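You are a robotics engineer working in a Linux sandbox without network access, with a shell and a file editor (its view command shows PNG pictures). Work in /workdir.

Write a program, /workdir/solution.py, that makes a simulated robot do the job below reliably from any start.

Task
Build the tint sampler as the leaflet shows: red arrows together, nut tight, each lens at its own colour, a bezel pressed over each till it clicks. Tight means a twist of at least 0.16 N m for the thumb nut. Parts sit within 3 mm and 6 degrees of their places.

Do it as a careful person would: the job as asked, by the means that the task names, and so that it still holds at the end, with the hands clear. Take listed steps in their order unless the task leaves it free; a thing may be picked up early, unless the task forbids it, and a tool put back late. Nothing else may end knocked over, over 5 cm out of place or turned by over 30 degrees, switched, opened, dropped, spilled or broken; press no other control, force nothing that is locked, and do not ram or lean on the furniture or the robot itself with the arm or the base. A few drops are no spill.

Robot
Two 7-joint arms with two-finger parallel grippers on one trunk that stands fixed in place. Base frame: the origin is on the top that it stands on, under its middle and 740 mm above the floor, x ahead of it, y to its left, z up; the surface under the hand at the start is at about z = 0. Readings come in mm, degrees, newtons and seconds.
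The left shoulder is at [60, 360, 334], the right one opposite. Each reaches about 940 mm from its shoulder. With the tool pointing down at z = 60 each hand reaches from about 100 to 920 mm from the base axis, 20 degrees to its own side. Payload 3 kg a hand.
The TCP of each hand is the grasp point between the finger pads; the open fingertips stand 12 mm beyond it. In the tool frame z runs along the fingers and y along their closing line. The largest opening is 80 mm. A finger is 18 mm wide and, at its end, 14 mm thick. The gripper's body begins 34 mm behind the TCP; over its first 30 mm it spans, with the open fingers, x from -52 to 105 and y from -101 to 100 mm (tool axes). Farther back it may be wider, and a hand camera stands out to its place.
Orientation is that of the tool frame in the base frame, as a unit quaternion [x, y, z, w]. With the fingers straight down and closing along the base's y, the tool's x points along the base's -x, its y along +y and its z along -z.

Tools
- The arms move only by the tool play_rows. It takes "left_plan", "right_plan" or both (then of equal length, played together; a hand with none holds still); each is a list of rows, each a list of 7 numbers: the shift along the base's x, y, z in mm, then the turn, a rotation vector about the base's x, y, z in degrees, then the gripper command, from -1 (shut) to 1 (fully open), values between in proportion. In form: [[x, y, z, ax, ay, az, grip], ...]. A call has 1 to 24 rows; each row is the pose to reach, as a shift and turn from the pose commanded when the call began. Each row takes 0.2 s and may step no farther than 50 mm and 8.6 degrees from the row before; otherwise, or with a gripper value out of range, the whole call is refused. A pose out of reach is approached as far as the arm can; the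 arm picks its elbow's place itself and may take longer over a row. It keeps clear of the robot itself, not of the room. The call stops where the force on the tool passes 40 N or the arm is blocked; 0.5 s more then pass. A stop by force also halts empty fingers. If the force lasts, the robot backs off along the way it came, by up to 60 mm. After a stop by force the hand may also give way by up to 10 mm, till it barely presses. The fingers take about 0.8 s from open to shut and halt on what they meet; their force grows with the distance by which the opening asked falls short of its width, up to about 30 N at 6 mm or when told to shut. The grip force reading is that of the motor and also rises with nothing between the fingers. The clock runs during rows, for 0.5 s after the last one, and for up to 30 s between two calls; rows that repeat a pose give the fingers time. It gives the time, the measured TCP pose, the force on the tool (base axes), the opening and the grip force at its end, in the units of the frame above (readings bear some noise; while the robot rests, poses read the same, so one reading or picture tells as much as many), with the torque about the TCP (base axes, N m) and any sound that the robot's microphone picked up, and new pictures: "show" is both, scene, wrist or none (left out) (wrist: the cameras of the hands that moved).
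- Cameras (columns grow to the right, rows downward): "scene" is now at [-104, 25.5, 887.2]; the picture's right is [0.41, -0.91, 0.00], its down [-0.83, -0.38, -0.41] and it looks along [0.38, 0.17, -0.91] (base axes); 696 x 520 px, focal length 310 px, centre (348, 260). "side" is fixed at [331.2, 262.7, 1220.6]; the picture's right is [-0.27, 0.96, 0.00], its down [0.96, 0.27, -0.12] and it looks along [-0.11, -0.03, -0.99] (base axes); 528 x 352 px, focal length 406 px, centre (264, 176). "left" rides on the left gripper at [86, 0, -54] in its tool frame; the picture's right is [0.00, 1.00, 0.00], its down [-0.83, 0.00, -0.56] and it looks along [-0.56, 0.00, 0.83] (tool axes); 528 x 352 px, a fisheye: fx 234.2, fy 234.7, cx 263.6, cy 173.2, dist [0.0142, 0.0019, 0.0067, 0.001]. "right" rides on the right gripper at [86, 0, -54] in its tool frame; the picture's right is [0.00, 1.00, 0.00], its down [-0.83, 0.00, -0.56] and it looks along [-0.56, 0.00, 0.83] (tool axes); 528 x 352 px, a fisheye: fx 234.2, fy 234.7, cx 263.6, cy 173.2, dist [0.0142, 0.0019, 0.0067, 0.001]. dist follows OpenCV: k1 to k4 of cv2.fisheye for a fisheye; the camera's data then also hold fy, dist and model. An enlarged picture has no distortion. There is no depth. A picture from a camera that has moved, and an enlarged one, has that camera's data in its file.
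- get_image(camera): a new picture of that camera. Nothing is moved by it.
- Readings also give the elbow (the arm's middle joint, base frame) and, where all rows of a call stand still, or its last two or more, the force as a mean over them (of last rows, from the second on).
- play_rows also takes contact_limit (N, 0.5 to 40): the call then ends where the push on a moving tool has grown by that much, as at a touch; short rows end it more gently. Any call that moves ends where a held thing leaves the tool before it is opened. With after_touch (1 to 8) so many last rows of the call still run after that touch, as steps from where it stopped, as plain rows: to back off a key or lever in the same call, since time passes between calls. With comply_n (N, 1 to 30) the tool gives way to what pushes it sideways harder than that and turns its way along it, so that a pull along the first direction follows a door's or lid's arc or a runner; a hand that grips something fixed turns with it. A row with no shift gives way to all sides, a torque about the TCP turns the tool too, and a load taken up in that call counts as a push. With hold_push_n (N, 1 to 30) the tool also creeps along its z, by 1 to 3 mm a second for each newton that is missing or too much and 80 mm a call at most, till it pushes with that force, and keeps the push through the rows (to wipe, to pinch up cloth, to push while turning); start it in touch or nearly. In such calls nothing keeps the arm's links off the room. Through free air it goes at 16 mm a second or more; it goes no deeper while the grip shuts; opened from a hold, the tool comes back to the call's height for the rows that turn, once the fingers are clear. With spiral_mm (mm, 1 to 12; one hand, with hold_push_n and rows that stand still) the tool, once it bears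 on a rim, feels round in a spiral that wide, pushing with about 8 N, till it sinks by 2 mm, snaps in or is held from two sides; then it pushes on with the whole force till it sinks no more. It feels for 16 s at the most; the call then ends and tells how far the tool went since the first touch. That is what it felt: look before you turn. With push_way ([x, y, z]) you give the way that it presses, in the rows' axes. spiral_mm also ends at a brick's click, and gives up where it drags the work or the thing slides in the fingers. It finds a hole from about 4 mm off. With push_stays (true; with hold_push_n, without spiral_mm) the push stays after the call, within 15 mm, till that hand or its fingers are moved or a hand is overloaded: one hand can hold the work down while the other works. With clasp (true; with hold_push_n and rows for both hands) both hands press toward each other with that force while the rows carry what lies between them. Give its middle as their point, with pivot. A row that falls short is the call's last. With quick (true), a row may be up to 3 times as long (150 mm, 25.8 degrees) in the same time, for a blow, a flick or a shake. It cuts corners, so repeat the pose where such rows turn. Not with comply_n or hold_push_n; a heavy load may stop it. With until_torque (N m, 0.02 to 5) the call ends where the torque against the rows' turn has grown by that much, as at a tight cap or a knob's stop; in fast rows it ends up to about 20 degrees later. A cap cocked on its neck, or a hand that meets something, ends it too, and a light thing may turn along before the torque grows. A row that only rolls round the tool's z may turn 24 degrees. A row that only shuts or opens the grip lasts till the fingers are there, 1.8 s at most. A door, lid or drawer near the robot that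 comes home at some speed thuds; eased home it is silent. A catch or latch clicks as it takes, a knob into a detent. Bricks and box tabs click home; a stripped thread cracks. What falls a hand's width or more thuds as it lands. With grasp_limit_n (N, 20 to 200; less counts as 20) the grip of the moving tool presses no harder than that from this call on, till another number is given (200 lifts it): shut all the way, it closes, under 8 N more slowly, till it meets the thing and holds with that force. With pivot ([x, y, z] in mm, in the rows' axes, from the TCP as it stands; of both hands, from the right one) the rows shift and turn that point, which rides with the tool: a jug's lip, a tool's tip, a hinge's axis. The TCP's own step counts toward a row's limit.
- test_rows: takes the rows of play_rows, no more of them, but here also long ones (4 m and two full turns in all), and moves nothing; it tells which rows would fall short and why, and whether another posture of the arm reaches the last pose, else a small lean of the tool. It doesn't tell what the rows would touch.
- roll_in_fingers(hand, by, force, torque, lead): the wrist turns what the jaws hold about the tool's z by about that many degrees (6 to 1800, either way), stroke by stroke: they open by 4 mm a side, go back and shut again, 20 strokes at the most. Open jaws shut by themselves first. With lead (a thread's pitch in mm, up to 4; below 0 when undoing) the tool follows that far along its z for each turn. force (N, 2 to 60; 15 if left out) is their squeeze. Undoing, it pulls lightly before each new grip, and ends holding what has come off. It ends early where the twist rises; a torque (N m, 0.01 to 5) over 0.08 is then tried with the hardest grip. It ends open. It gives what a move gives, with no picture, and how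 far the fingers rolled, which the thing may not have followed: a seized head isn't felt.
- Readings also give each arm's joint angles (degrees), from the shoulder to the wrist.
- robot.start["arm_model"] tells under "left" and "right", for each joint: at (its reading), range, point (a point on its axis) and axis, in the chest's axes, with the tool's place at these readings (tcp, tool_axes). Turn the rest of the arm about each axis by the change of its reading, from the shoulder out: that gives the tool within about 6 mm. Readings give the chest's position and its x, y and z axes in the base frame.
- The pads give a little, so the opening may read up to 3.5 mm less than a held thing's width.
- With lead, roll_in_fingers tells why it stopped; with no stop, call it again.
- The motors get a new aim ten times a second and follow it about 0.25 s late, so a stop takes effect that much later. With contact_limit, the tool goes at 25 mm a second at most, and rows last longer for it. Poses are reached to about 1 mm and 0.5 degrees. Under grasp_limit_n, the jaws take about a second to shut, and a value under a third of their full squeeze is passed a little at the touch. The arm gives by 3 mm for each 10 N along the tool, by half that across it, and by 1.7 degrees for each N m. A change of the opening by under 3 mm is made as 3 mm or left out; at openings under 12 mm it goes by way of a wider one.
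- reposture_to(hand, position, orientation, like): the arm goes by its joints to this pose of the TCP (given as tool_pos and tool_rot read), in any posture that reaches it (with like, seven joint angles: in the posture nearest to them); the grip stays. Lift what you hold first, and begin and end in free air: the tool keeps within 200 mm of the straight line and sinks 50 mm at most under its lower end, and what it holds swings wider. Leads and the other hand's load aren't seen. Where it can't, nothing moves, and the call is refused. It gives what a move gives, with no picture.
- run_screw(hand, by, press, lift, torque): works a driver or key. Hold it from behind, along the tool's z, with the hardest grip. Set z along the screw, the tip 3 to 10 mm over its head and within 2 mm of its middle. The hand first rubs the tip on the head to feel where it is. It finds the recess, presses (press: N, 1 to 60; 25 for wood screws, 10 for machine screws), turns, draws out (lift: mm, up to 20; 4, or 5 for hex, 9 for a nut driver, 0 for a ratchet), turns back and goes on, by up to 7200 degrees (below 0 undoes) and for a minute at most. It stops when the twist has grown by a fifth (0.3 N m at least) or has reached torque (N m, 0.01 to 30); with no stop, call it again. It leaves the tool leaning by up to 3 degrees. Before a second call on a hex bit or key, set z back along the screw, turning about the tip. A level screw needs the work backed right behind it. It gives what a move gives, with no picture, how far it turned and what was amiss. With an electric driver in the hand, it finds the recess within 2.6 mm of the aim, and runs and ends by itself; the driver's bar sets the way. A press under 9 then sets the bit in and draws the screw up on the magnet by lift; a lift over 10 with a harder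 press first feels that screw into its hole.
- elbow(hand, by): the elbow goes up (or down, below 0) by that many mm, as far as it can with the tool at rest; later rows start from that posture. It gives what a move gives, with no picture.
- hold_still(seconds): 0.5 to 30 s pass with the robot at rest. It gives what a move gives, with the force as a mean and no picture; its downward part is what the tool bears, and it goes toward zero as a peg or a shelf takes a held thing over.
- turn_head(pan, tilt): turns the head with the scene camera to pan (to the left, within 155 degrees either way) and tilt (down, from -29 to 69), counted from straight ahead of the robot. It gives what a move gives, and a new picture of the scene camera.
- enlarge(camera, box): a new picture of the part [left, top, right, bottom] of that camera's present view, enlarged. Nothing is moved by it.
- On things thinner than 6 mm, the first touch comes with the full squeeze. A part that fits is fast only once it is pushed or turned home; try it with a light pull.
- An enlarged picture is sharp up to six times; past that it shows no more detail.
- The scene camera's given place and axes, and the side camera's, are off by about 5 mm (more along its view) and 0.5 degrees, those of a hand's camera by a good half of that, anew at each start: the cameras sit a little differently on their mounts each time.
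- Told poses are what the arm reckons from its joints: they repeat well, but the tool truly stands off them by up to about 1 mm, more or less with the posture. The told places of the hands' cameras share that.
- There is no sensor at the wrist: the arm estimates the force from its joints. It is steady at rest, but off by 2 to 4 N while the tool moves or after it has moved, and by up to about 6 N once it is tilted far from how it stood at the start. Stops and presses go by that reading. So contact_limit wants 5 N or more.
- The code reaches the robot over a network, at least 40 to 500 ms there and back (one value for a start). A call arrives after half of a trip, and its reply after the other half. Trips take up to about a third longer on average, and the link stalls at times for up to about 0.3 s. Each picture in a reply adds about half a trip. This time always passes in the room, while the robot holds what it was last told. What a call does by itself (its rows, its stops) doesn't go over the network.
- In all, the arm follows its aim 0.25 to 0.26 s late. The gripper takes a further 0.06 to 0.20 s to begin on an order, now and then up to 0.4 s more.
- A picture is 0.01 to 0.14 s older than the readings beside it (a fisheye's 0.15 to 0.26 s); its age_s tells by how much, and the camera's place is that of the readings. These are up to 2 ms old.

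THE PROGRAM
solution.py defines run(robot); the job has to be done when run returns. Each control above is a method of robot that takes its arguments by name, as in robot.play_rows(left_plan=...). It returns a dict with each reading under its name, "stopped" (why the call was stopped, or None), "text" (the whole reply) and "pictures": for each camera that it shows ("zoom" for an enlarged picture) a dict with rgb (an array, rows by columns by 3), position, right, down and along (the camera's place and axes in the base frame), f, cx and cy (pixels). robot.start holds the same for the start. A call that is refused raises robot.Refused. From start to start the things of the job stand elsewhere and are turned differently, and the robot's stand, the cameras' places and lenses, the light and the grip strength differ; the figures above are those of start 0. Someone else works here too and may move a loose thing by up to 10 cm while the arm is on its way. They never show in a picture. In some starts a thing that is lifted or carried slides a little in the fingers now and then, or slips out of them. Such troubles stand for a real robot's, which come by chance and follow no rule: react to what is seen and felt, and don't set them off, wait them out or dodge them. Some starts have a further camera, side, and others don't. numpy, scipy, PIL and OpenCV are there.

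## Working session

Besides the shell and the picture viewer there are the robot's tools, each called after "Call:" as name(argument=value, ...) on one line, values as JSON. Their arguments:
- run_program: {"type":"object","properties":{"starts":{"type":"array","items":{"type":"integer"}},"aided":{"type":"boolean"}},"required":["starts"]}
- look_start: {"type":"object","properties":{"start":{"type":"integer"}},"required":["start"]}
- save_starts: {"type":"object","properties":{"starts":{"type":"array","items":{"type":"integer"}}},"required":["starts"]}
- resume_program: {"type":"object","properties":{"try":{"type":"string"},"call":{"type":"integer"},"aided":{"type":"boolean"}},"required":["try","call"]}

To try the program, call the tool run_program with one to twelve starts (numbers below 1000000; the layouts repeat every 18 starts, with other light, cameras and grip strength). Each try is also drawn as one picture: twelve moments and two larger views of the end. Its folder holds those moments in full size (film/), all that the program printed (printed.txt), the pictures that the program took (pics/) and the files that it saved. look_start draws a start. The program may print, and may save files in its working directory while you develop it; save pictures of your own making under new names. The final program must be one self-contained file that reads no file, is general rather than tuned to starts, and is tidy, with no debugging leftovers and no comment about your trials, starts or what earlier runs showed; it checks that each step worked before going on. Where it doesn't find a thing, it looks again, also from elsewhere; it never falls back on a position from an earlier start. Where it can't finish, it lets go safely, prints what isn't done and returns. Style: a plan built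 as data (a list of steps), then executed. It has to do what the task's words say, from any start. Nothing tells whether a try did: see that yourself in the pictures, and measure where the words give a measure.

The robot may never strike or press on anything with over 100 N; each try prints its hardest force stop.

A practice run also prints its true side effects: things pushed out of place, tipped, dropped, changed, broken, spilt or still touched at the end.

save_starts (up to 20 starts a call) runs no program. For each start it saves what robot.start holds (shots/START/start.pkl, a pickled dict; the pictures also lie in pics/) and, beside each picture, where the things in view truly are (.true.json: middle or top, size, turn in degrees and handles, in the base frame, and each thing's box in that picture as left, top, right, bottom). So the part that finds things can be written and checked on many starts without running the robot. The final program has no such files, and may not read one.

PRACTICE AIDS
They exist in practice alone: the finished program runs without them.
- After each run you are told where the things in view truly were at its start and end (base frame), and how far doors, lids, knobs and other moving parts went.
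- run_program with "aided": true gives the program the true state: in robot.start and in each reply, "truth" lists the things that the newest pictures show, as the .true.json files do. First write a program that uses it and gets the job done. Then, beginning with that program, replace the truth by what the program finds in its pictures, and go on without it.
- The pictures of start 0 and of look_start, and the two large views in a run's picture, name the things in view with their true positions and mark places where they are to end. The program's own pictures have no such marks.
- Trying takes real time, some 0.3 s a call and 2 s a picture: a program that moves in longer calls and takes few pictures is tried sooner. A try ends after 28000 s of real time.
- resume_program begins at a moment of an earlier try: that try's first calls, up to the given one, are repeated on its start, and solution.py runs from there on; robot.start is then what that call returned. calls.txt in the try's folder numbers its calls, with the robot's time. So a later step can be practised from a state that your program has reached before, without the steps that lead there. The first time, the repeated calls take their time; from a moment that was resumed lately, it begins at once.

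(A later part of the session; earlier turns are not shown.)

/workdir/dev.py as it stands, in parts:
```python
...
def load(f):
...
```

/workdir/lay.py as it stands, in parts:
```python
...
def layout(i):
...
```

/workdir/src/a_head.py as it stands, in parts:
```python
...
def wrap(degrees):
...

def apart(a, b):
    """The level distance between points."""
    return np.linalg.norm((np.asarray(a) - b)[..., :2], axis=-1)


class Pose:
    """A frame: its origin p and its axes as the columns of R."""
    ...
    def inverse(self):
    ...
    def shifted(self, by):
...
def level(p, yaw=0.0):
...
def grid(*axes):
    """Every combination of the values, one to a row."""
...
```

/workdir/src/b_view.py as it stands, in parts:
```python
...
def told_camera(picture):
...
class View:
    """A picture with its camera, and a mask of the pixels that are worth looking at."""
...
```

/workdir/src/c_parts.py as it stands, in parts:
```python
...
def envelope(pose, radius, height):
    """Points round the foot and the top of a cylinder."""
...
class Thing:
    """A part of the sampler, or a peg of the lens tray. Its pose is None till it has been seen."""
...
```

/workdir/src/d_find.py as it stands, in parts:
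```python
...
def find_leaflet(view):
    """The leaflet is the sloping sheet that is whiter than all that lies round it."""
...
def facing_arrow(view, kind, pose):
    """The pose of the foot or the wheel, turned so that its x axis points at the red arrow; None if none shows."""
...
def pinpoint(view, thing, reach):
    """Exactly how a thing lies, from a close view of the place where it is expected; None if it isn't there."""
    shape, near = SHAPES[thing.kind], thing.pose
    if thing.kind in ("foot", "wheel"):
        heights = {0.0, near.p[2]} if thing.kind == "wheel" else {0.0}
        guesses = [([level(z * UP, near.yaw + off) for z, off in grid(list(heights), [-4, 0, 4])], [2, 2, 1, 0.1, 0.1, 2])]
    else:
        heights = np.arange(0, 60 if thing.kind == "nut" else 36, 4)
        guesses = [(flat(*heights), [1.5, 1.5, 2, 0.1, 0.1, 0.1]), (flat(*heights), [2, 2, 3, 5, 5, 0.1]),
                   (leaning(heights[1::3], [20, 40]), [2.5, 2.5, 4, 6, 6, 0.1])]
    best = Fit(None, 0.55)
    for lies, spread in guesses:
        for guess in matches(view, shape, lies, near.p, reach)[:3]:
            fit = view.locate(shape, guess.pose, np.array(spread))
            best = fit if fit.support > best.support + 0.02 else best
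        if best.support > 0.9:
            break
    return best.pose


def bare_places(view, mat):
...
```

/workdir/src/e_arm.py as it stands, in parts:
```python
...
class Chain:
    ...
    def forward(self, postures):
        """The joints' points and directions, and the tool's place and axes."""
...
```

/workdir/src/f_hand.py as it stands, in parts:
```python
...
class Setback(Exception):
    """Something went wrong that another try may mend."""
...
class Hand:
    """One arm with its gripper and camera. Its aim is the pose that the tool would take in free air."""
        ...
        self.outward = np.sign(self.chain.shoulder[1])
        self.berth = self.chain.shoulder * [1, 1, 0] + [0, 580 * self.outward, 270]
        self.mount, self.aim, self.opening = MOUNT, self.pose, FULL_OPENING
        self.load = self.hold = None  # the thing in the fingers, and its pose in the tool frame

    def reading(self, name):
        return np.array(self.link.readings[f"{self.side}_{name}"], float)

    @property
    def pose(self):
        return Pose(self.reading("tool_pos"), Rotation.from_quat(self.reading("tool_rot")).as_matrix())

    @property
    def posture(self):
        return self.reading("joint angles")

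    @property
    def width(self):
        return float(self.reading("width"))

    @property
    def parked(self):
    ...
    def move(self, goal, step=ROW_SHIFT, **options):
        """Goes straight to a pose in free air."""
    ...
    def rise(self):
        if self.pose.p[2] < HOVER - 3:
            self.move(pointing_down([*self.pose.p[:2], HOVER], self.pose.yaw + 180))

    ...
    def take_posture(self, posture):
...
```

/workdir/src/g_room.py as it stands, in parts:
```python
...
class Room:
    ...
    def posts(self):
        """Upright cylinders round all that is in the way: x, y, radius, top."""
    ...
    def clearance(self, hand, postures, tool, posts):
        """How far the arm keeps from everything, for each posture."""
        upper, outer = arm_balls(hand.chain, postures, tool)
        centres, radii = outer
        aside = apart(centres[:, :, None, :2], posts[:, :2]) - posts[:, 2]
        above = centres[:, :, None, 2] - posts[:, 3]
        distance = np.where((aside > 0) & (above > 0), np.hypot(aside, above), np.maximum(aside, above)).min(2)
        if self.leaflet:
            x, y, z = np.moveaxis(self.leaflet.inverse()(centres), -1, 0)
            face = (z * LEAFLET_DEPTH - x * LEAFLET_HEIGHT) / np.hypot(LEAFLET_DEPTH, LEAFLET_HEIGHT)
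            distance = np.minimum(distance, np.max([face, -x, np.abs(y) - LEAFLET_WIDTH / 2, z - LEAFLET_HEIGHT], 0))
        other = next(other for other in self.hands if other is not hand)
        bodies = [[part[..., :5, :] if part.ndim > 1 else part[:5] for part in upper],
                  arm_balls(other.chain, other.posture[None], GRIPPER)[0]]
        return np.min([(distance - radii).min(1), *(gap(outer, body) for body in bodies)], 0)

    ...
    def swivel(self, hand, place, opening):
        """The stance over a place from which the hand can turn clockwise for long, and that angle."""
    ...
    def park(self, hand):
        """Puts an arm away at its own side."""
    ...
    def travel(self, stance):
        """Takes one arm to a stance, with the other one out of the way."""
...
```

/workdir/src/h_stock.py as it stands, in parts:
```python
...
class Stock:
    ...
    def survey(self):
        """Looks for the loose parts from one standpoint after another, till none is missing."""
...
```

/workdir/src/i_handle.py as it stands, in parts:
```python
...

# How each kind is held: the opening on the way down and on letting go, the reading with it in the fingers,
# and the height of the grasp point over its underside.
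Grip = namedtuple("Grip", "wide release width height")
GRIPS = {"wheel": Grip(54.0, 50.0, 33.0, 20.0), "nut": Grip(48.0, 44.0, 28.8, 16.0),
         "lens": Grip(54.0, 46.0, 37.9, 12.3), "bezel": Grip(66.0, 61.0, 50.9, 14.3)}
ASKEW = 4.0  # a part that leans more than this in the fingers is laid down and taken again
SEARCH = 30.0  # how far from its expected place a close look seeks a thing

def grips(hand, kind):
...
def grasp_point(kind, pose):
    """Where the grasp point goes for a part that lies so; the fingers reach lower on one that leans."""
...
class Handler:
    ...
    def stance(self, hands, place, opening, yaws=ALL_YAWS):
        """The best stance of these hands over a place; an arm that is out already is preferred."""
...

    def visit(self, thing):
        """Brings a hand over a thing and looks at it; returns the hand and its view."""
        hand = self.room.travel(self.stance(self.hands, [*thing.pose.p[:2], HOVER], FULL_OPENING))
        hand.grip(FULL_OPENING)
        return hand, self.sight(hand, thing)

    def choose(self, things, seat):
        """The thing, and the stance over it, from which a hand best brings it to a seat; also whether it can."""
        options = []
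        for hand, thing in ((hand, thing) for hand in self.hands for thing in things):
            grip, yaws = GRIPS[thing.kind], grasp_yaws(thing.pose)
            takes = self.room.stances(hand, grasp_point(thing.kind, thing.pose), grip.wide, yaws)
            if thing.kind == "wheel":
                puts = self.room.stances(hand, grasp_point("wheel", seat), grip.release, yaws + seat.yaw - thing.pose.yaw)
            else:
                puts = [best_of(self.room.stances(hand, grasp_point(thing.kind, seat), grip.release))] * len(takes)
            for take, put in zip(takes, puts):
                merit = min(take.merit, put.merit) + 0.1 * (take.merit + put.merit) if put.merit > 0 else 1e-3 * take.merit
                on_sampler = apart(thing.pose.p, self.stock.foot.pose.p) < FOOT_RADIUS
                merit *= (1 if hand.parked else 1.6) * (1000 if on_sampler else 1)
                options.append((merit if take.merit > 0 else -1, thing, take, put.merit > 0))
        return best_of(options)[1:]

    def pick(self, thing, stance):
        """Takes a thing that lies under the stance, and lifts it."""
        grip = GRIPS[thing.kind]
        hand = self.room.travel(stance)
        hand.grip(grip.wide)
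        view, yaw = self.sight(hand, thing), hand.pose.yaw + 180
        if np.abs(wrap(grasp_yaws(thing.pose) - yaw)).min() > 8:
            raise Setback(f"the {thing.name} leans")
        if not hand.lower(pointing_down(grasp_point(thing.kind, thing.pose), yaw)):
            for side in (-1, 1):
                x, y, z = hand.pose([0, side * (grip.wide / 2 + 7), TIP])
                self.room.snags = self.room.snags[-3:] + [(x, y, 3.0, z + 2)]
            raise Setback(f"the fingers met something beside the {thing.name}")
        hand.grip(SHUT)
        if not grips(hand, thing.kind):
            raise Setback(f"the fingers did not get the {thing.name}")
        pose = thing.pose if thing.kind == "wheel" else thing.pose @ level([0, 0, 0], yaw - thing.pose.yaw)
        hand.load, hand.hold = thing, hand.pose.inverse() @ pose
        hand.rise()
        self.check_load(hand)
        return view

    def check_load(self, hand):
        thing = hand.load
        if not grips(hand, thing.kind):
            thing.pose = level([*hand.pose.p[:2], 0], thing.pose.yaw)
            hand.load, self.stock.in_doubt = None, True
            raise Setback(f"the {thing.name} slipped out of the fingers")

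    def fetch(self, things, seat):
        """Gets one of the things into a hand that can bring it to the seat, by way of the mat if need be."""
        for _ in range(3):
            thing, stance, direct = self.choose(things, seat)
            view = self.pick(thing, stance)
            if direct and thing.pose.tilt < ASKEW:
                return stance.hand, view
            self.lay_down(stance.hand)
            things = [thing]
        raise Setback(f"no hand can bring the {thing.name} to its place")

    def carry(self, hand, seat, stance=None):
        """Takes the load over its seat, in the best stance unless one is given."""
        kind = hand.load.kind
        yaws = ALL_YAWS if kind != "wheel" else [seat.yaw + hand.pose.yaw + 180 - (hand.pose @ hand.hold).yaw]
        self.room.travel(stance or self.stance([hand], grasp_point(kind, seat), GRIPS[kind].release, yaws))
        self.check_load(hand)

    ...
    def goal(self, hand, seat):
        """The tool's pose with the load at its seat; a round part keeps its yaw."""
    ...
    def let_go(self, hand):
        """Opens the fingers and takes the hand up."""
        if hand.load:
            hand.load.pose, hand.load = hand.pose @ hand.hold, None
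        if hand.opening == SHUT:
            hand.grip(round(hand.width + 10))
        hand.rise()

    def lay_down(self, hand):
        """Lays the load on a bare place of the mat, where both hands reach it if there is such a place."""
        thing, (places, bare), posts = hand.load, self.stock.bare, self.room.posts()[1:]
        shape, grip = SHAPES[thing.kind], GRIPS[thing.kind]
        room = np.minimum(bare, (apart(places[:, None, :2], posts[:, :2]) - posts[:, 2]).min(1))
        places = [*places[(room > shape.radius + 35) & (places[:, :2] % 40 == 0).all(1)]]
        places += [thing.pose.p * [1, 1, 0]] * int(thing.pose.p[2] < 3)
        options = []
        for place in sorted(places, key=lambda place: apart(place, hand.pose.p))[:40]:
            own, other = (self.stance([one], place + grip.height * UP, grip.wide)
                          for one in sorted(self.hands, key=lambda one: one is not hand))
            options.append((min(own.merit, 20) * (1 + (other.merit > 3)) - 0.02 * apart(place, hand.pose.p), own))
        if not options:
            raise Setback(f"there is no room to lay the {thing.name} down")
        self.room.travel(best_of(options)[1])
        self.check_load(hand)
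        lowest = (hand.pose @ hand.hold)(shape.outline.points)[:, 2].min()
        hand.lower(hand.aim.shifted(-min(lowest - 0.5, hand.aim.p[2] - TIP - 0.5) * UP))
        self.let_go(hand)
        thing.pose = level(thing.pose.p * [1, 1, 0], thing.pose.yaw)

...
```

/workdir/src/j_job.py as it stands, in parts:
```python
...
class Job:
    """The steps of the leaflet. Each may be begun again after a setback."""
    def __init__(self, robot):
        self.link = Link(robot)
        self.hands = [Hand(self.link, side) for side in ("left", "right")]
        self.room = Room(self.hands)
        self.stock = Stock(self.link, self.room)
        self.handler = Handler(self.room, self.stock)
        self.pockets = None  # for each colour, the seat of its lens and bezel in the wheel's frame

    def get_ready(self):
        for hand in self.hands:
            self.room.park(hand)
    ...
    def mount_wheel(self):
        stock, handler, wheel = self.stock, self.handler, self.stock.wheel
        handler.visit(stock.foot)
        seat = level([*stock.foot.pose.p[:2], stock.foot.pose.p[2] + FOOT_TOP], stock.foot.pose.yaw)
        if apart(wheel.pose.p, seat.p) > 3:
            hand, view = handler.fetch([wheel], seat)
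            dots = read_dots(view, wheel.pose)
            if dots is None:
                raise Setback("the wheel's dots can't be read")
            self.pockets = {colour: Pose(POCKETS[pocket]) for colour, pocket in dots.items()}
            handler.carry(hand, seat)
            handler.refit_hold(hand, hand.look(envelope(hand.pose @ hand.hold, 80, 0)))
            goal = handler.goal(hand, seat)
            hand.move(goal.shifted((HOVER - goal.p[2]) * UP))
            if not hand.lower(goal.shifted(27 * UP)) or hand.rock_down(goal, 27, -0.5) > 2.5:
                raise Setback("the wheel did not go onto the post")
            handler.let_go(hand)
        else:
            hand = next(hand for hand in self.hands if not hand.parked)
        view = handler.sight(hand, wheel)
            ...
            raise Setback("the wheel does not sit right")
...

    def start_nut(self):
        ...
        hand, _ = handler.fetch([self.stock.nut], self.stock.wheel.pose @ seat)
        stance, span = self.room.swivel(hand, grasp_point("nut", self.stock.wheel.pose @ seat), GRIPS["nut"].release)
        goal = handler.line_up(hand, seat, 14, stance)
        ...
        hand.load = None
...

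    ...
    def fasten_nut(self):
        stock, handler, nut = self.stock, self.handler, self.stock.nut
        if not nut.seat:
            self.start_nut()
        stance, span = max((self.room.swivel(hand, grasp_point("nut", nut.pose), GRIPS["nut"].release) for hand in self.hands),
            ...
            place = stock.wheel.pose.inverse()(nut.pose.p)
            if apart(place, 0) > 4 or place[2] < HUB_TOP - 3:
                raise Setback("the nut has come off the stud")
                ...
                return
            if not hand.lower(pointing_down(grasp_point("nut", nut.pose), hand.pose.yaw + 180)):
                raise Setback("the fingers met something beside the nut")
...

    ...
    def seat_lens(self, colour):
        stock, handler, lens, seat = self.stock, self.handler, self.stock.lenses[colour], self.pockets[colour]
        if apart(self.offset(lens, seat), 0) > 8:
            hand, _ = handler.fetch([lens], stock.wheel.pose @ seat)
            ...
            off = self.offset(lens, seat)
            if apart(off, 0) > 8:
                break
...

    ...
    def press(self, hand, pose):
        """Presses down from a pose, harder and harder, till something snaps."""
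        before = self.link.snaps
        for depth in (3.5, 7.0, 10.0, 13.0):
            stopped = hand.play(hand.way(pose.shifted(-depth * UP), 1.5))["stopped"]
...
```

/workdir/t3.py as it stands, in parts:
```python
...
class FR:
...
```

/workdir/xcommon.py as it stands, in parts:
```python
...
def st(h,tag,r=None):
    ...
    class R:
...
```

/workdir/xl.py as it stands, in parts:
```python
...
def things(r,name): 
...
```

```bash
cd /workdir; python - <<'E'
def sub(p,*pairs):
    s=open(p).read()
    for a,b in pairs:
        assert a in s,(p,a)
        s=s.replace(a,b)
    open(p,'w').write(s)
sub('src/f_hand.py',('''    @property
    def posture(self):''','''    @property
    def yaw(self):
        return self.pose.yaw + 180

    @property
    def posture(self):'''),('self.pose.p[:2], HOVER], self.pose.yaw + 180)','self.pose.p[:2], HOVER], self.yaw)'))
sub('src/d_find.py',('''    if thing.kind in ("foot", "wheel"):
        heights = {0.0, near.p[2]} if thing.kind == "wheel" else {0.0}
        guesses = [([level(z * UP, near.yaw + off) for z, off in grid(list(heights), [-4, 0, 4])], [2, 2, 1, 0.1, 0.1, 2])]
    else:''','''    if thing.kind == "foot":
        guesses = [([level([0, 0, 0], near.yaw)], [2, 2, 0.7, 0.1, 0.1, 0.01])]
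    elif thing.kind == "wheel":
        guesses = [([level(z * UP, near.yaw + off) for z, off in grid([0, FOOT_TOP], [-4, 0, 4])], [2, 2, 1, 0.1, 0.1, 2])]
    else:'''),('''            break
    return best.pose
''','''            break
    if best.pose and thing.kind in ("foot", "wheel"):
        return facing_arrow(view, thing.kind, best.pose) or best.pose
    return best.pose
'''))
sub('src/i_handle.py',('''# How each kind is held: the opening on the way down and on letting go, the reading with it in the fingers,
# and the height of the grasp point over its underside.
Grip = namedtuple("Grip", "wide release width height")
GRIPS = {"wheel": Grip(54.0, 50.0, 33.0, 20.0), "nut": Grip(48.0, 44.0, 28.8, 16.0),
         "lens": Grip(54.0, 46.0, 37.9, 12.3), "bezel": Grip(66.0, 61.0, 50.9, 14.3)}''','''# How each kind is held: the opening on the way down, the reading with it in the fingers, and the height of the
# grasp point over its underside.
Grip = namedtuple("Grip", "wide width height")
GRIPS = {"wheel": Grip(50.0, 33.0, 20.0), "nut": Grip(44.0, 28.8, 16.0),
         "lens": Grip(52.0, 37.9, 12.3), "bezel": Grip(65.0, 50.9, 14.3)}'''),
('grip.release','grip.wide'),('GRIPS[kind].release','GRIPS[kind].wide'),('hand.pose.yaw + 180','hand.yaw'),
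('''    def visit(self, thing):''','''    def visit(self, thing, yaws=ALL_YAWS):'''),('HOVER], FULL_OPENING))','HOVER], FULL_OPENING, yaws))'),
('''    def pick(self, thing, stance):
        """Takes a thing that lies under the stance, and lifts it."""''','''    def pick(self, thing, stance, seat=None):
        """Takes a thing that lies under the stance and lifts it, unless it is at its seat already."""'''),
('''        if np.abs(wrap(grasp_yaws''','''        if seat and apart(thing.pose.p, seat.p) < AT_SEAT:
            raise Setback(f"the {thing.name} lies at its seat")
        if np.abs(wrap(grasp_yaws'''),
('''SEARCH = 30.0''','''AT_SEAT = 7.0  # a part that lies nearer than this to its seat is worked into it where it lies
SEARCH = 30.0'''),
('''        hand.load, hand.hold = thing, hand.pose.inverse() @ pose
''','''        hand.hold = hand.pose.inverse() @ pose
        if self.on_sampler(thing):
            hand.move(hand.aim.shifted(10 * UP), contact_limit=9)
        hand.load = thing
'''),
('''                on_sampler = apart(thing.pose.p, self.stock.foot.pose.p) < FOOT_RADIUS
                merit *= (1 if hand.parked else 1.6) * (1000 if on_sampler else 1)
''','''                merit *= (1 if hand.parked else 1.6) * (1000 if self.on_sampler(thing) else 1)
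'''),
('''    def choose(self''','''    def on_sampler(self, thing):
        return apart(thing.pose.p, self.stock.foot.pose.p) < FOOT_RADIUS

    def choose(self'''),
('''    def check_load(self, hand):
        thing = hand.load
        if not grips(hand, thing.kind):
            thing.pose = level([*hand.pose.p[:2], 0], thing.pose.yaw)
            hand.load, self.stock.in_doubt = None, True
            raise Setback(f"the {thing.name} slipped out of the fingers")
''','''    def note_loss(self, hand):
        """If the load has left the fingers, it has to be looked for."""
        if hand.load and not grips(hand, hand.load.kind):
            hand.load.pose = level([*hand.pose.p[:2], 0], hand.load.pose.yaw)
            hand.load, self.stock.in_doubt = None, True

    def check_load(self, hand):
        name = hand.load.name
        self.note_loss(hand)
        if not hand.load:
            raise Setback(f"the {name} slipped out of the fingers")
'''),
('self.pick(thing, stance)\n','self.pick(thing, stance, seat)\n'),
('''            if hand.load:
                self.check_load(hand)
                hand.rise()''','''            self.note_loss(hand)
            if hand.load:
                hand.rise()'''),
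('''        for place in sorted(places, key=lambda place: apart(place, hand.pose.p))[:40]:
''','''        for place in sorted(places, key=lambda place: apart(place, hand.pose.p)):
'''),
('''            options.append((min(own.merit, 20) * (1 + (other.merit > 3)) - 0.02 * apart(place, hand.pose.p), own))
''','''            options.append((min(own.merit, 12) * (1.0 if other.merit > 5 else 0.1), own))
            if options[-1][0] == 12:
                break
'''),
('(hand.pose @ hand.hold)(shape.outline.points)[:, 2].min()','envelope(hand.pose @ hand.hold, shape.radius, 0)[:, 2].min()'))
sub('src/j_job.py',('.release','.wide'),('hand.pose.yaw + 180','hand.yaw'),('0) > 8:','0) > AT_SEAT:'),
('handler.visit(stock.foot)','handler.visit(stock.foot, stock.foot.pose.yaw + grid([-70, 70], range(-45, 46, 15)).sum(1))'),
('if apart(wheel.pose.p, seat.p) > 3:','if apart(wheel.pose.p, seat.p) > AT_SEAT:'),
('''        if not nut.seat:
''','''        if apart(nut.pose.p, stock.wheel.pose.p) > AT_SEAT:
'''),('if apart(place, 0) > 4 or place[2] < HUB_TOP - 3:','if apart(place, 0) > AT_SEAT:'),
('''        before = self.link.snaps
        bezel = min''','''        before = self.snaps_before.setdefault(colour, self.link.snaps)
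        bezel = min'''),
('''in the wheel's frame

''','''in the wheel's frame
        self.snaps_before = {}  # for each colour, the snaps heard before its bezel's turn came

'''))
E
cat > src/z_debug.py <<'E'


# ---- development trace
import pickle as _pk, time as _tm
np.set_printoptions(precision=2, suppress=True, linewidth=200)
_T = open('trace.txt', 'w', buffering=1); _S = {'n': 0, 'link': None}
def _log(*a): print('%6.1f' % (_S['link'].readings['time_s'] if _S['link'] else 0), *a, file=_T)
def _p(P): return 'None' if P is None else '%s yaw %.1f tilt %.1f' % (P.p, P.yaw, P.tilt)
def _keep(view, tag):
    _S['n'] += 1; name = 'v%03d_%s' % (_S['n'], tag)
    d = dict(view.__dict__); d['rgb'] = d['rgb'].astype(np.uint8); d['camera'] = (view.camera.p, view.camera.R)
    _pk.dump(d, open(name + '.pkl', 'wb')); return name
def _wrap(owner, name, after=None, before=None):
    f = owner[name] if isinstance(owner, dict) else getattr(owner, name)
    def g(*a, **k):
        if before: before(*a, **k)
        r = f(*a, **k)
        if after: after(r, *a, **k)
        return r
    owner.__setitem__(name, g) if isinstance(owner, dict) else setattr(owner, name, g)
def _call(r, link, control, **k):
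    _S['link'] = link; _S['calls'] = _S.get('calls', 0) + 1
    if r.get('stopped') or r.get('heard'): _log('   ! call', _S['calls'], control, r.get('stopped'), r.get('heard'))
_wrap(Link, '__call__', _call)
_wrap(Job, 'attempt', before=lambda job, step: _log('== STEP', step.title, 'call', _S.get('calls', 0)))
_wrap(Setback, '__init__', before=lambda s, *a: _log('   SETBACK', *a, 'call', _S.get('calls', 0)))
_last = {}
_wrap(View, 'locate', lambda r, *a: _last.update(fit=r, all=_last.get('all', []) + [round(r.support, 2)]))
_wrap(globals(), 'pinpoint', lambda r, view, thing, reach: _log('  sight', thing.name, _p(r), 'was', thing.pose.p, _last['all'], _keep(view, thing.kind)), lambda *a: _last.update(all=[]))
_wrap(Stock, 'refit_sampler', lambda r, s, view: _log('  wheel', _p(s.wheel.pose), 'sup %.2f' % _last['fit'].support), lambda s, view: None)
_wrap(Handler, 'refit_hold', lambda r, s, h, view: _log('  hold', h.hold.p, 'tilt %.1f' % h.hold.tilt, 'sup %.2f' % _last['fit'].support, 'w', h.width), lambda s, h, view: _log('  look', _keep(view, 'hold')))
_wrap(Hand, 'rock_down', lambda r, h, goal, *a: _log('  rock', a, '%.2f' % r, 'xy', (h.pose.p - goal.p)[:2], 'F', h.reading('wrist_force'), 'w', h.width))
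_wrap(Hand, 'screw', lambda r, h, angle, **k: _log('  screw', angle, 'z %.1f' % h.pose.p[2], 'Tz', h.reading('wrist_torque')[2], 'F', h.reading('wrist_force'), h.posture.round()))
_wrap(Hand, 'calibrate', lambda r, h: _log('  calibrate', r, h.mount.p))
_wrap(Room, 'travel', lambda r, room, st: _log('  travel', st.hand.side, 'merit %.1f' % st.merit, st.hand.pose.p.round(), 'yaw %.0f' % st.hand.yaw, st.hand.posture.round()))
_wrap(Stock, 'survey', lambda r, s: _log('  survey', [(t.name, *t.pose.p[:2].round().tolist()) for t in s.parts if t.seat is None]))
_wrap(Stock, 'likeliest', lambda r, s, x: _log('  round', {k: [round(f.support, 2) for f in v] for k, v in r.items() if v}))
_wrap(Job, 'press', lambda r, job, h, pose: _log('  pressed', '%.2f' % (h.pose.p[2] - pose.p[2]), 'w', h.width))
_wrap(Stock, 'fit', before=lambda s, thing, seat: _log('  FIT', thing.name, (s.wheel.pose @ seat).inverse()(thing.pose.p), 'tilt %.1f' % thing.pose.tilt))
E
cat > build.py <<'E'
import glob,sys
files=sorted(glob.glob('/workdir/src/[a-y]_*.py'))
text=''.join(open(f).read().rstrip('\n')+'\n\n\n' for f in files).rstrip('\n')+'\n'
if 'final' not in sys.argv: text+=open('/workdir/src/z_debug.py').read()
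for extra in sys.argv[1:]:
    if extra.endswith('.py'): text+=open(extra).read()
open('/workdir/solution.py','w').write(text); compile(text,'solution.py','exec'); print(len(text.splitlines()),'lines')
E
python build.py
cat > t10.py <<'E'
exec(open('xcommon.py').read())
from lay import layout
from t3 import FR
import time,sys
LEAF={}
def fake(i):
    job=Job(FR(i)); job.link.readings=dict(job.link.readings); L=layout(i); st=job.stock
    for h in job.hands:
        def tp(q,h=h):
            r=job.link.readings; r[h.side+'_joint angles']=q; _,_,p,R=h.chain.forward(q[None]); r[h.side+'_tool_pos']=p[0]; r[h.side+'_tool_rot']=Rotation.from_matrix(R[0]).as_quat(); h.n=getattr(h,'n',0)+1
        h.take_posture=tp
    for h in job.hands: job.room.park(h)
    pic=job.link.readings['pictures']['scene']; job.room.leaflet=find_leaflet(View(pic,told_camera(pic))).pose
    lv_=lambda r,z:level([r[0],r[1],z],r[3]-90)
    st.foot.pose=lv_(L['foot'][0],0); st.wheel.pose=lv_(L['wheel'][0],0); st.nut.pose=lv_(L['nut'][0],0)
    for t,r in zip(st.lenses.values(),L['lens']): t.pose=lv_(r,20); job.room.things.append(Thing('peg',pose=lv_(r,0)))
    for t,r in zip(st.bezels,L['bezel']): t.pose=lv_(r,0)
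    return job
if __name__=='__main__':
  for i in (map(int,sys.argv[1:]) if sys.argv[1:] else range(18)):
    job=fake(i); st,H,room=job.stock,job.handler,job.room; out=[]; t0=time.time()
    def do(things,seat):
        thing,take,direct=H.choose(things,seat); h=take.hand; h.n=0; tag='%s%s%.0f'%(thing.kind[0],h.side[0].upper(),take.merit)
        try:
            room.travel(take); h.load=thing; g=grasp_point(thing.kind,thing.pose); h.hold=Pose(g,h.pose.R).inverse()@thing.pose
            job.link.readings[h.side+'_width']=GRIPS[thing.kind].width
            if direct:
                o=room.travel
                def tr(s): out.append(tag+'/%.0f'%s.merit); return o(s)
                room.travel=tr
                try: H.carry(h,seat)
                finally: room.travel=o
                if h.n>3: out[-1]+='(%d)'%h.n
            else: out.append(tag+'/RELAY')
        except Setback as e: out.append(tag+' FAIL[%s %s]'%(thing.pose.p.round(),e))
        h.load=None; thing.pose=seat; return thing
    W=st.foot.pose.shifted(22*UP); do([st.wheel],W); st.fit(st.wheel,Pose([0,0,0]))
    do([st.nut],W.shifted(32*UP))
    for h in job.hands:
        s,span=room.swivel(h,W.p+48*UP,44); out.append('sw%.0f:%d'%(s.merit,span))
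    for k,t in enumerate(st.lenses.values()):
        if t.pose: do([t],W@Pose(POCKETS[k]))
    B=[b for b in st.bezels if b.pose]
    for k in range(len(B)): B.remove(do(B,W@Pose(POCKETS[k])))
    print(i,room.leaflet.p.round(),'%.0fs'%(time.time()-t0),' '.join(out))
E
python t10.py
```

```text
1610 linesTraceback (most recent call last):
  File "/workdir/t10.py", line 37, in <module>
    W=st.foot.pose.shifted(22*UP); do([st.wheel],W); st.fit(st.wheel,Pose([0,0,0]))
                                   ~~^^^^^^^^^^^^^^
  File "/workdir/t10.py", line 23, in do
    thing,take,direct=H.choose(things,seat); h=take.hand; h.n=0; tag='%s%s%.0f'%(thing.kind[0],h.side[0].upper(),take.merit)
                      ~~~~~~~~^^^^^^^^^^^^^
  File "/workdir/src/i_handle.py", line 63, in choose
    takes = self.room.stances(hand, grasp_point(thing.kind, thing.pose), grip.wide, yaws)
  File "/workdir/src/g_room.py", line 99, in stances
    merits, postures = self.merits(hand, place, opening, yaws)
                       ~~~~~~~~~~~^^^^^^^^^^^^^^^^^^^^^^^^^^^^
  File "/workdir/src/g_room.py", line 84, in merits
    posts = posts[(apart(posts, place) > posts[:, 2]) & (apart(posts, place) < posts[:, 2] + 330)]
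                   ~~~~~^^^^^^^^^^^^^^
  File "/workdir/src/a_head.py", line 43, in apart
    return np.linalg.norm((np.asarray(a) - b)[..., :2], axis=-1)
                           ~~~~~~~~~~~~~~^~~
ValueError: operands could not be broadcast together with shapes (43,4) (3,) 
```

```bash
cd /workdir; python - <<'E'
import re
def sub(p,*pairs):
    s=open(p).read()
    for a,b in pairs:
        assert a in s,(p,a)
        s=s.replace(a,b)
    open(p,'w').write(s)
sub('src/a_head.py',('def apart(a, b):','def apart(a, b=(0.0, 0.0)):'),('(np.asarray(a) - b)[..., :2]','np.asarray(a)[..., :2] - np.asarray(b)[..., :2]'))
sub('src/j_job.py',('seat), 0)','seat))'),('apart(place, 0)','apart(place)'),('apart(off, 0)','apart(off)'))
sub('src/g_room.py',('apart(centres[:, :, None, :2], posts[:, :2])','apart(centres[:, :, None], posts)'))
sub('src/i_handle.py',('apart(places[:, None, :2], posts[:, :2])','apart(places[:, None], posts)'))
E
grep -n "apart(.*, 0)" src/*.py; wc -l src/*; python t10.py
```

```text
   98 src/a_head.py
  180 src/b_view.py
  100 src/c_parts.py
  168 src/d_find.py
   92 src/e_arm.py
  173 src/f_hand.py
  170 src/g_room.py
  152 src/h_stock.py
  198 src/i_handle.py
  240 src/j_job.py
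   39 src/z_debug.py
 1610 total
0 [510. 311.  -0.] 3s wL21/22(4) nL31/22(4) sw18:270 sw23:255 lL26/23 lL26/17 lL26/23 lL25/26 lL26/21(4) lL26/19(4) lL26/19(4) lR26/22(4) bR32/21 bR32/21 bR30/20(4) bR24/20(4) bL-100 FAIL[[ 74. 219.   0.] the left hand has no room there]
1 [547. 182.  -0.] 3s wL31/31 nL30/31 sw24:270 sw24:270 lL26/24(4) lL26/28 lL26/28 lL27/28 lL26/28 lL26/27 lL26/20(4) lR26/23 bR32/20 bR32/21 bR32/21 bR31/21 bR19/20(4)
2 [552. 176.   0.] 5s wL30/27(4) nL31/27(4) sw21:270 sw23:255 lL26/19 lL26/26 lL26/28 lL26/28 lL27/28 lL26/22 lL26/18(4) lL26/14(4) bR31/20 bR32/21 bR30/20 bR28/21 bR28/20(4)
3 [583. 235.  -0.] 3s wL20/27(4) nL31/27(4) sw21:270 sw23:255 lL26/19 lL26/26 lL26/28 lL26/28 lL27/28 lL26/22 lL25/18(4) lL26/14(4) bR31/20 bR32/21 bR31/21(4) bR26/20(4) bR22/20(4)
4 [530. 145.   0.] 6s wL22/26(4) nL21/27(6) sw21:270 sw23:255 lL26/19 lL26/26 lL26/28 lL27/28 lL27/28 lL27/22 lL26/18(4) lL26/14(4) bR31/20(4) bR30/20(4) bR29/21 bR29/20(4) bR21/20(4)
5 [564. 229.   0.] 4s wL21/30(4) nL30/31 sw22:255 sw24:270 lL26/23(4) lL26/27 lL26/27 lL27/28 lL26/27 lL26/26 lL26/18(4) lR26/25 bR32/22(4) bR32/21 bR31/21 bR28/22 bR20/21(4)
6 [560. 226.   0.] 4s wL27/26(4) nL29/27(4) sw21:270 sw23:255 lL26/19 lL26/26 lL26/28 lL26/28 lL27/28 lL26/22 lL26/18(4) lL26/14 bR31/20 bR32/21 bR32/20 bR31/21 bR20/20(4)
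7 [569. 212.   0.] 3s wL21/30 nL32/32 sw25:270 sw24:270 lL27/30 lL26/27 lL26/22(4) lL26/18(4) lL26/24(4) lL26/28 lL26/28 lL27/23 bL32/20 bL31/20(4) bL25/14(4) bR31/21(4) bR31/20
8 [429. 333.   0.] 4s wL28/23 wL28 FAIL[[178. 681.   0.] there is no clear route for the left arm] nL22/24 sw16:285 sw21:270 lR26/27 lR17/27(4) lR16/27 lR26/28 lR17/27(4) lR22/27(4) lR25/RELAY lR27/RELAY bR32/21 bR31/21 bR28/20(4) bL20 FAIL[[-32. 162.   0.] there is no clear route for the left arm] bL-4 FAIL[[254. -19.   0.] the left hand has no room there]
9 [ 471. -205.   -0.] 6s wL30/30(4) nL-8 FAIL[[ 482. -105.    0.] the left hand has no room there] sw23:255 sw20:285 lR18/RELAY lR17/12 lR25/19(4) lL-100 FAIL[[ 174. -458.   20.] the left hand has no room there] lR22/22(5) lR18/19(5) lR19/20(5) lR19/13(4) bR29/RELAY bR31/10 bR29/12(4) bR17/12(4) bL-100 FAIL[[  -1. -491.    0.] the left hand has no room there]
10 [527. 280.   0.] 5s wL25/20 nL31/20 sw18:300 sw23:255 lL26/22 lL26/17 lL26/25 lL21/27 lL26/26 lL26/20(4) lL26/19(4) lL25/15(5) bL31/12(4) bR31/21 bR28/21 bR23/21(4) bR18/20(4)
11 [538. 232.   0.] 4s wL23/28(5) nL31/28(4) sw22:285 sw24:270 lL26/20 lL26/25 lL26/27 lL27/28 lL27/28 lL26/24 lL26/17(4) lL27/16(4) bL31/13(4) bL30/22 bL29/23 bL18/23 bR31/23
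12 [555. 145.  -0.] 4s wL24/20 wL24 FAIL[[326. 532.   0.] there is no clear route for the left arm] nL31/20 sw18:300 sw23:255 lL26/23 lL26/20(4) lL26/19 lL26/22 lL26/26(4) lL26/26 lL26/23 lL26/14 bL31/14 bL31/13(4) bL30/12 bL29/15 bL27/19(4)
13 [569. 157.  -0.] 3s wL22/31(4) nL30/32 sw24:270 sw24:270 lL26/28 lL26/28 lL26/28 lL27/28 lL24/28 lL26/27 lL26/22(4) lL26/17(4) bL31/20(4) bL31/20 bL30/20 bL27/21 bL26/20
14 [575. 260.  -0.] 4s wL30/29(4) nL31/30(4) sw23:270 sw24:270 lL26/22(4) lL26/27 lL26/27 lL27/28 lL26/28 lL26/26 lL26/19(4) lR26/24 bR32/21(4) bR32/21 bR32/21 bR30/21 bR26/21(4)
15 [522. 251.   0.] 3s wL32/23 nL28/23(4) sw20:285 sw23:255 lL26/20(4) lL26/18 lL26/20 lL21/24 lL26/21(4) lL26/18(4) lL26/19(4) lR26/17(4) bR32/22(4) bR32/22 bR32/21 bR32/21 bR21/21
16 [561. 114.   0.] 4s wL29/26(4) nL28/27(4) sw21:270 sw23:255 lL26/19 lL26/26 lL26/28 lL27/28 lL27/28 lL26/22 lL26/18(4) lL26/14(4) bR31/20(4) bR32/20 bR29/20(4) bR27/21 bR30/20
17 [533. 156.   0.] 4s wL23/30(5) nL31/30(4) sw22:255 sw24:270 lL26/22(4) lL26/27 lL26/27 lL26/28 lL26/28 lL26/26 lL26/17 lR26/24 bR32/20(4) bR26/21(4) bR22/21(4) bR17/20(4) bL26/21
```

```bash
cd /workdir; python build.py
```

```text
1610 lines
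```

Call:
run_program(starts=[38])

```text
start 38: the program ran to its end; ended at 82 s after 48 calls; force stops 0; side effects: none; picture: runs/025_start38/film.png
truly, at the start (base frame, mm): sampler foot middle [340.0, 180.0, 29.0], turned -90.0 degrees; lens wheel middle [403.0, 507.0, 12.0], turned 179.0 degrees; tinted lens disc middle [300.0, -85.0, 23.0], turned -90.0 degrees; tinted lens disc middle [227.0, -151.0, 23.0], turned -88.0 degrees; tinted lens disc middle [301.0, -226.0, 23.0], turned -88.0 degrees; tinted lens disc middle [238.0, -11.0, 23.0], turned -113.0 degrees; tinted lens disc middle [227.0, -228.0, 23.0], turned -94.0 degrees; tinted lens disc middle [296.0, -158.0, 23.0], turned -81.0 degrees; tinted lens disc middle [230.0, -85.0, 23.0], turned -99.0 degrees; tinted lens disc middle [300.0, -15.0, 23.0], turned -90.0 degrees; thumb nut middle [455.0, 336.0, 8.0], turned -85.0 degrees; bezel ring middle [399.0, 6.0, 5.0], turned -5.0 degrees; bezel ring middle [129.0, 68.0, 5.0], turned -114.0 degrees; bezel ring middle [401.0, -324.0, 5.0], turned 94.0 degrees; bezel ring middle [399.0, -107.0, 5.0], turned 165.0 degrees; bezel ring middle [490.0, -15.0, 5.0], turned 155.0 degrees
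truly, at the end (base frame, mm): sampler foot middle [340.0, 180.0, 29.0], turned -90.0 degrees; lens wheel middle [403.0, 507.0, 12.0], turned -121.0 degrees; tinted lens disc middle [300.0, -85.0, 23.0], turned -90.0 degrees; tinted lens disc middle [227.0, -151.0, 23.0], turned -88.0 degrees; tinted lens disc middle [301.0, -226.0, 23.0], turned -88.0 degrees; tinted lens disc middle [238.0, -11.0, 23.0], turned -113.0 degrees; tinted lens disc middle [227.0, -228.0, 23.0], turned -94.0 degrees; tinted lens disc middle [296.0, -158.0, 23.0], turned -81.0 degrees; tinted lens disc middle [230.0, -85.0, 23.0], turned -99.0 degrees; tinted lens disc middle [300.0, -15.0, 23.0], turned -90.0 degrees; thumb nut middle [455.0, 336.0, 8.0], turned -85.0 degrees; bezel ring middle [399.0, 6.0, 5.0], turned -5.0 degrees; bezel ring middle [129.0, 68.0, 5.0], turned -114.0 degrees; bezel ring middle [401.0, -324.0, 5.0], turned 94.0 degrees; bezel ring middle [399.0, -107.0, 5.0], turned 165.0 degrees; bezel ring middle [490.0, -15.0, 5.0], turned 155.0 degrees
put the wheel on the foot, arrows together: reposture_to was refused: it found no way there; nothing moved
put the wheel on the foot, arrows together: reposture_to was refused: it found no way there; nothing moved
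put the wheel on the foot, arrows together: reposture_to was refused: it found no way there; nothing moved
put the wheel on the foot, arrows together: reposture_to was refused: it found no way there; nothing moved
put the wheel on the foot, arrows together: reposture_to was refused: it found no way there; nothing moved
put the wheel on the foot, arrows together: reposture_to was refused: it found no way there; nothing moved
put the wheel on the foot, arrows together: reposture_to was refused: it found no way there; nothing moved
put the wheel on the foot, arrows together: reposture_to was refused: it found no way there; nothing moved
Not done: put the wheel on the foot, arrows together; screw the thumb nut tight; seat the yellow lens; seat the orange lens; seat the brown lens; seat the grey lens; seat the pink lens; seat the purple lens; seat the blue lens; seat the green lens; press a bezel over the yellow lens; press a bezel over the orange lens; press a bezel over the brown lens; press a bezel over the grey lens; press a bezel over the pink lens; press a bezel over the purple lens; press a bezel over the blue lens; press a bezel over the green lens
```

```bash
cd /workdir; cut -c1-220 runs/025*/trace.txt | head -40; tail -n +24 runs/025*/calls.txt | tr '\n' ';'
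```

```text
   0.0 == STEP get the hands ready call 0
  10.6   calibrate True [ 83.99   1.87 -58.11]
  10.6   calibrate True [ 86.63   0.25 -59.27]
  10.6 == STEP put the wheel on the foot, arrows together call 6
  13.2   round {'foot': [0.85], 'wheel': [0.54], 'nut': [0.79], 'bezel': [0.83, 0.82, 0.79, 0.78, 0.78, 0.77, 0.75, 0.69], 'lens': [0.9, 0.86, 0.77, 0.77, 0.75, 0.75, 0.72, 0.71]}
  13.2   survey [('foot', 344.0, 179.0), ('wheel', 407.0, 505.0), ('nut', 459.0, 334.0), ('bezel', 589.0, -262.0), ('bezel', 405.0, -323.0), ('bezel', 570.0, -143.0), ('bezel', 492.0, -191.0), ('bezel', 495.0, -16.0), ('
  30.0   travel right merit 30.6 [344. 179.  90.] yaw 65 [ 62.  31.   0. 114.  -1.  35.  -2.]
  30.0   sight foot [340.17 180.13  -0.04] yaw 179.8 tilt 0.0 was [344.2  179.18  -0.32] [1.0] v001_foot
  42.7   travel left merit 29.9 [403. 506.  91.] yaw 30 [ 55.  14. -69. 158.  39.  21. -21.]
  44.0   sight wheel [403.12 507.01   0.76] yaw 88.8 tilt 0.0 was [402.76 506.28  -0.3 ] [0.79, 0.79, 0.78] v002_wheel
  53.8    SETBACK reposture_to was refused: it found no way there; nothing moved call 30
  57.5   travel left merit 33.3 [403. 507.  90.] yaw 90 [ 66.  31. -76. 155.  64.  34.  22.]
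  71.1    SETBACK reposture_to was refused: it found no way there; nothing moved call 37
  71.1    SETBACK reposture_to was refused: it found no way there; nothing moved call 37
  71.1    SETBACK reposture_to was refused: it found no way there; nothing moved call 37
  71.1    SETBACK reposture_to was refused: it found no way there; nothing moved call 37
  71.1    SETBACK reposture_to was refused: it found no way there; nothing moved call 37
  71.1    SETBACK reposture_to was refused: it found no way there; nothing moved call 37
  75.2    SETBACK reposture_to was refused: it found no way there; nothing moved call 38
  75.2 == STEP take the hands clear call 38
24 44.0 s play_rows;25 44.3 s get_image;26 46.5 s play_rows;27 48.7 s play_rows;28 50.5 s play_rows;29 52.6 s play_rows;30 53.8 s play_rows;31 57.5 s reposture_to;32 58.9 s play_rows;33 61.1 s play_rows;34 62.2 s play_rows;35 63.7 s play_rows;36 67.8 s reposture_to;37 71.1 s reposture_to;38 75.2 s reposture_to;39 78.8 s reposture_to;40 81.4 s reposture_to;
```

```bash
cd /workdir; cat > t11.py <<'E'
from t10 import *
job=fake(2); st,H,room=job.stock,job.handler,job.room; L=job.hands[0]; c=L.chain
print(c.range.T)
q=np.array([55.,14,-69,158,39,21,-21]); L.take_posture(q); L.load=st.wheel; L.hold=Pose(st.wheel.pose.p+20*UP,L.pose.R).inverse()@st.wheel.pose; job.link.readings['left_width']=33
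def tp(g):
    a=L.posture; Q=np.linspace(a,g,9); P=c.forward(Q)[2]; print(a.round(),'->',g.round()); print(P.round().T); o(g)
o=L.take_posture; L.take_posture=tp
H.carry(L,st.foot.pose.shifted(22*UP))
E
python t11.py
```

```text
[[-164.  -99. -164.   35. -164.  -33. -209.]
 [ 164.   99.  164.  174.  164.  179.  119.]]
[ 55.  14. -69. 158.  39.  21. -21.] -> [ -9.  -9.  -0. 151.   0.  38. -56.]
[[408. 414. 422. 431. 441. 452. 461. 469. 475.]
 [506. 484. 464. 447. 434. 425. 421. 421. 425.]
 [ 92.  87.  89.  98. 113. 131. 153. 176. 200.]]
[ -9.  -9.  -0. 151.   0.  38. -56.] -> [ -69.   22.   81.  150.  -42.   34. -127.]
[[475. 470. 463. 457. 451. 447. 447. 450. 458.]
 [425. 413. 397. 376. 350. 321. 289. 256. 224.]
 [200. 173. 146. 123. 106.  96.  96. 107. 130.]]
[ -69.   22.   81.  150.  -42.   34. -127.] -> [ -67.   29.   83.  162.  -66.   32. -162.]
[[458. 444. 430. 416. 401. 386. 371. 356. 340.]
 [224. 218. 212. 207. 201. 196. 190. 185. 180.]
 [130. 123. 117. 112. 106. 102.  97.  93.  90.]]
```

```bash
cd /workdir; cat > x1.py <<'E'
def run(robot):
    import json
    job=Job(robot); room=job.room; job.get_ready(); job.stock.survey(); rng=np.random.default_rng(1); LOG=[]
    def tp(h,q,o=Hand.take_posture):
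        a=h.posture; t=h.link.readings['time_s']
        try: o(h,q); r='ok'
        except Setback as e: r=str(e); raise
        finally: LOG.append((h.side,a.tolist(),q.tolist(),h.posture.tolist(),r,h.link.readings['time_s']-t)); json.dump(LOG,open('log.json','w'))
    Hand.take_posture=tp
    for k in range(90):
        h=job.hands[k>=60]; room.whim=[0,6,15][k%3]
        p=np.array([rng.uniform(120,480),rng.uniform(-250,650) if k<60 else rng.uniform(-600,250),40])
        s=job.handler.stance([h],p,60,[rng.uniform(0,360)])
        try: room.travel(s)
        except Setback as e: pass
    print(len(LOG),sum(l[4]!='ok' for l in LOG))
E
python build.py x1.py
```

```text
1626 lines
```

Call:
run_program(starts=[38])

```text
start 38: the program ran to its end; ended at 434 s after 142 calls; force stops 1, the hardest at 64 N; side effects: none; picture: runs/026_start38/film.png
truly, at the start (base frame, mm): sampler foot middle [340.0, 180.0, 29.0], turned -90.0 degrees; lens wheel middle [403.0, 507.0, 12.0], turned 179.0 degrees; tinted lens disc middle [300.0, -85.0, 23.0], turned -90.0 degrees; tinted lens disc middle [227.0, -151.0, 23.0], turned -88.0 degrees; tinted lens disc middle [301.0, -226.0, 23.0], turned -88.0 degrees; tinted lens disc middle [238.0, -11.0, 23.0], turned -113.0 degrees; tinted lens disc middle [227.0, -228.0, 23.0], turned -94.0 degrees; tinted lens disc middle [296.0, -158.0, 23.0], turned -81.0 degrees; tinted lens disc middle [230.0, -85.0, 23.0], turned -99.0 degrees; tinted lens disc middle [300.0, -15.0, 23.0], turned -90.0 degrees; thumb nut middle [455.0, 336.0, 8.0], turned -85.0 degrees; bezel ring middle [399.0, 6.0, 5.0], turned -5.0 degrees; bezel ring middle [129.0, 68.0, 5.0], turned -114.0 degrees; bezel ring middle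 [401.0, -324.0, 5.0], turned 94.0 degrees; bezel ring middle [399.0, -107.0, 5.0], turned 165.0 degrees; bezel ring middle [490.0, -15.0, 5.0], turned 155.0 degrees
truly, at the end (base frame, mm): sampler foot middle [340.0, 180.0, 29.0], turned -90.0 degrees; lens wheel middle [403.0, 507.0, 12.0], turned 179.0 degrees; tinted lens disc middle [300.0, -85.0, 23.0], turned -90.0 degrees; tinted lens disc middle [227.0, -151.0, 23.0], turned -88.0 degrees; tinted lens disc middle [301.0, -226.0, 23.0], turned -88.0 degrees; tinted lens disc middle [238.0, -11.0, 23.0], turned -113.0 degrees; tinted lens disc middle [227.0, -228.0, 23.0], turned -94.0 degrees; tinted lens disc middle [296.0, -158.0, 23.0], turned -81.0 degrees; tinted lens disc middle [230.0, -85.0, 23.0], turned -99.0 degrees; tinted lens disc middle [300.0, -15.0, 23.0], turned -90.0 degrees; thumb nut middle [509.0, 270.0, 8.0], turned -88.0 degrees; bezel ring middle [399.0, 6.0, 5.0], turned -5.0 degrees; bezel ring middle [129.0, 68.0, 5.0], turned -114.0 degrees; bezel ring middle [401.0, -324.0, 5.0], turned 94.0 degrees; bezel ring middle [399.0, -107.0, 5.0], turned 165.0 degrees; bezel ring middle [490.0, -15.0, 5.0], turned 155.0 degrees
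125 5
```

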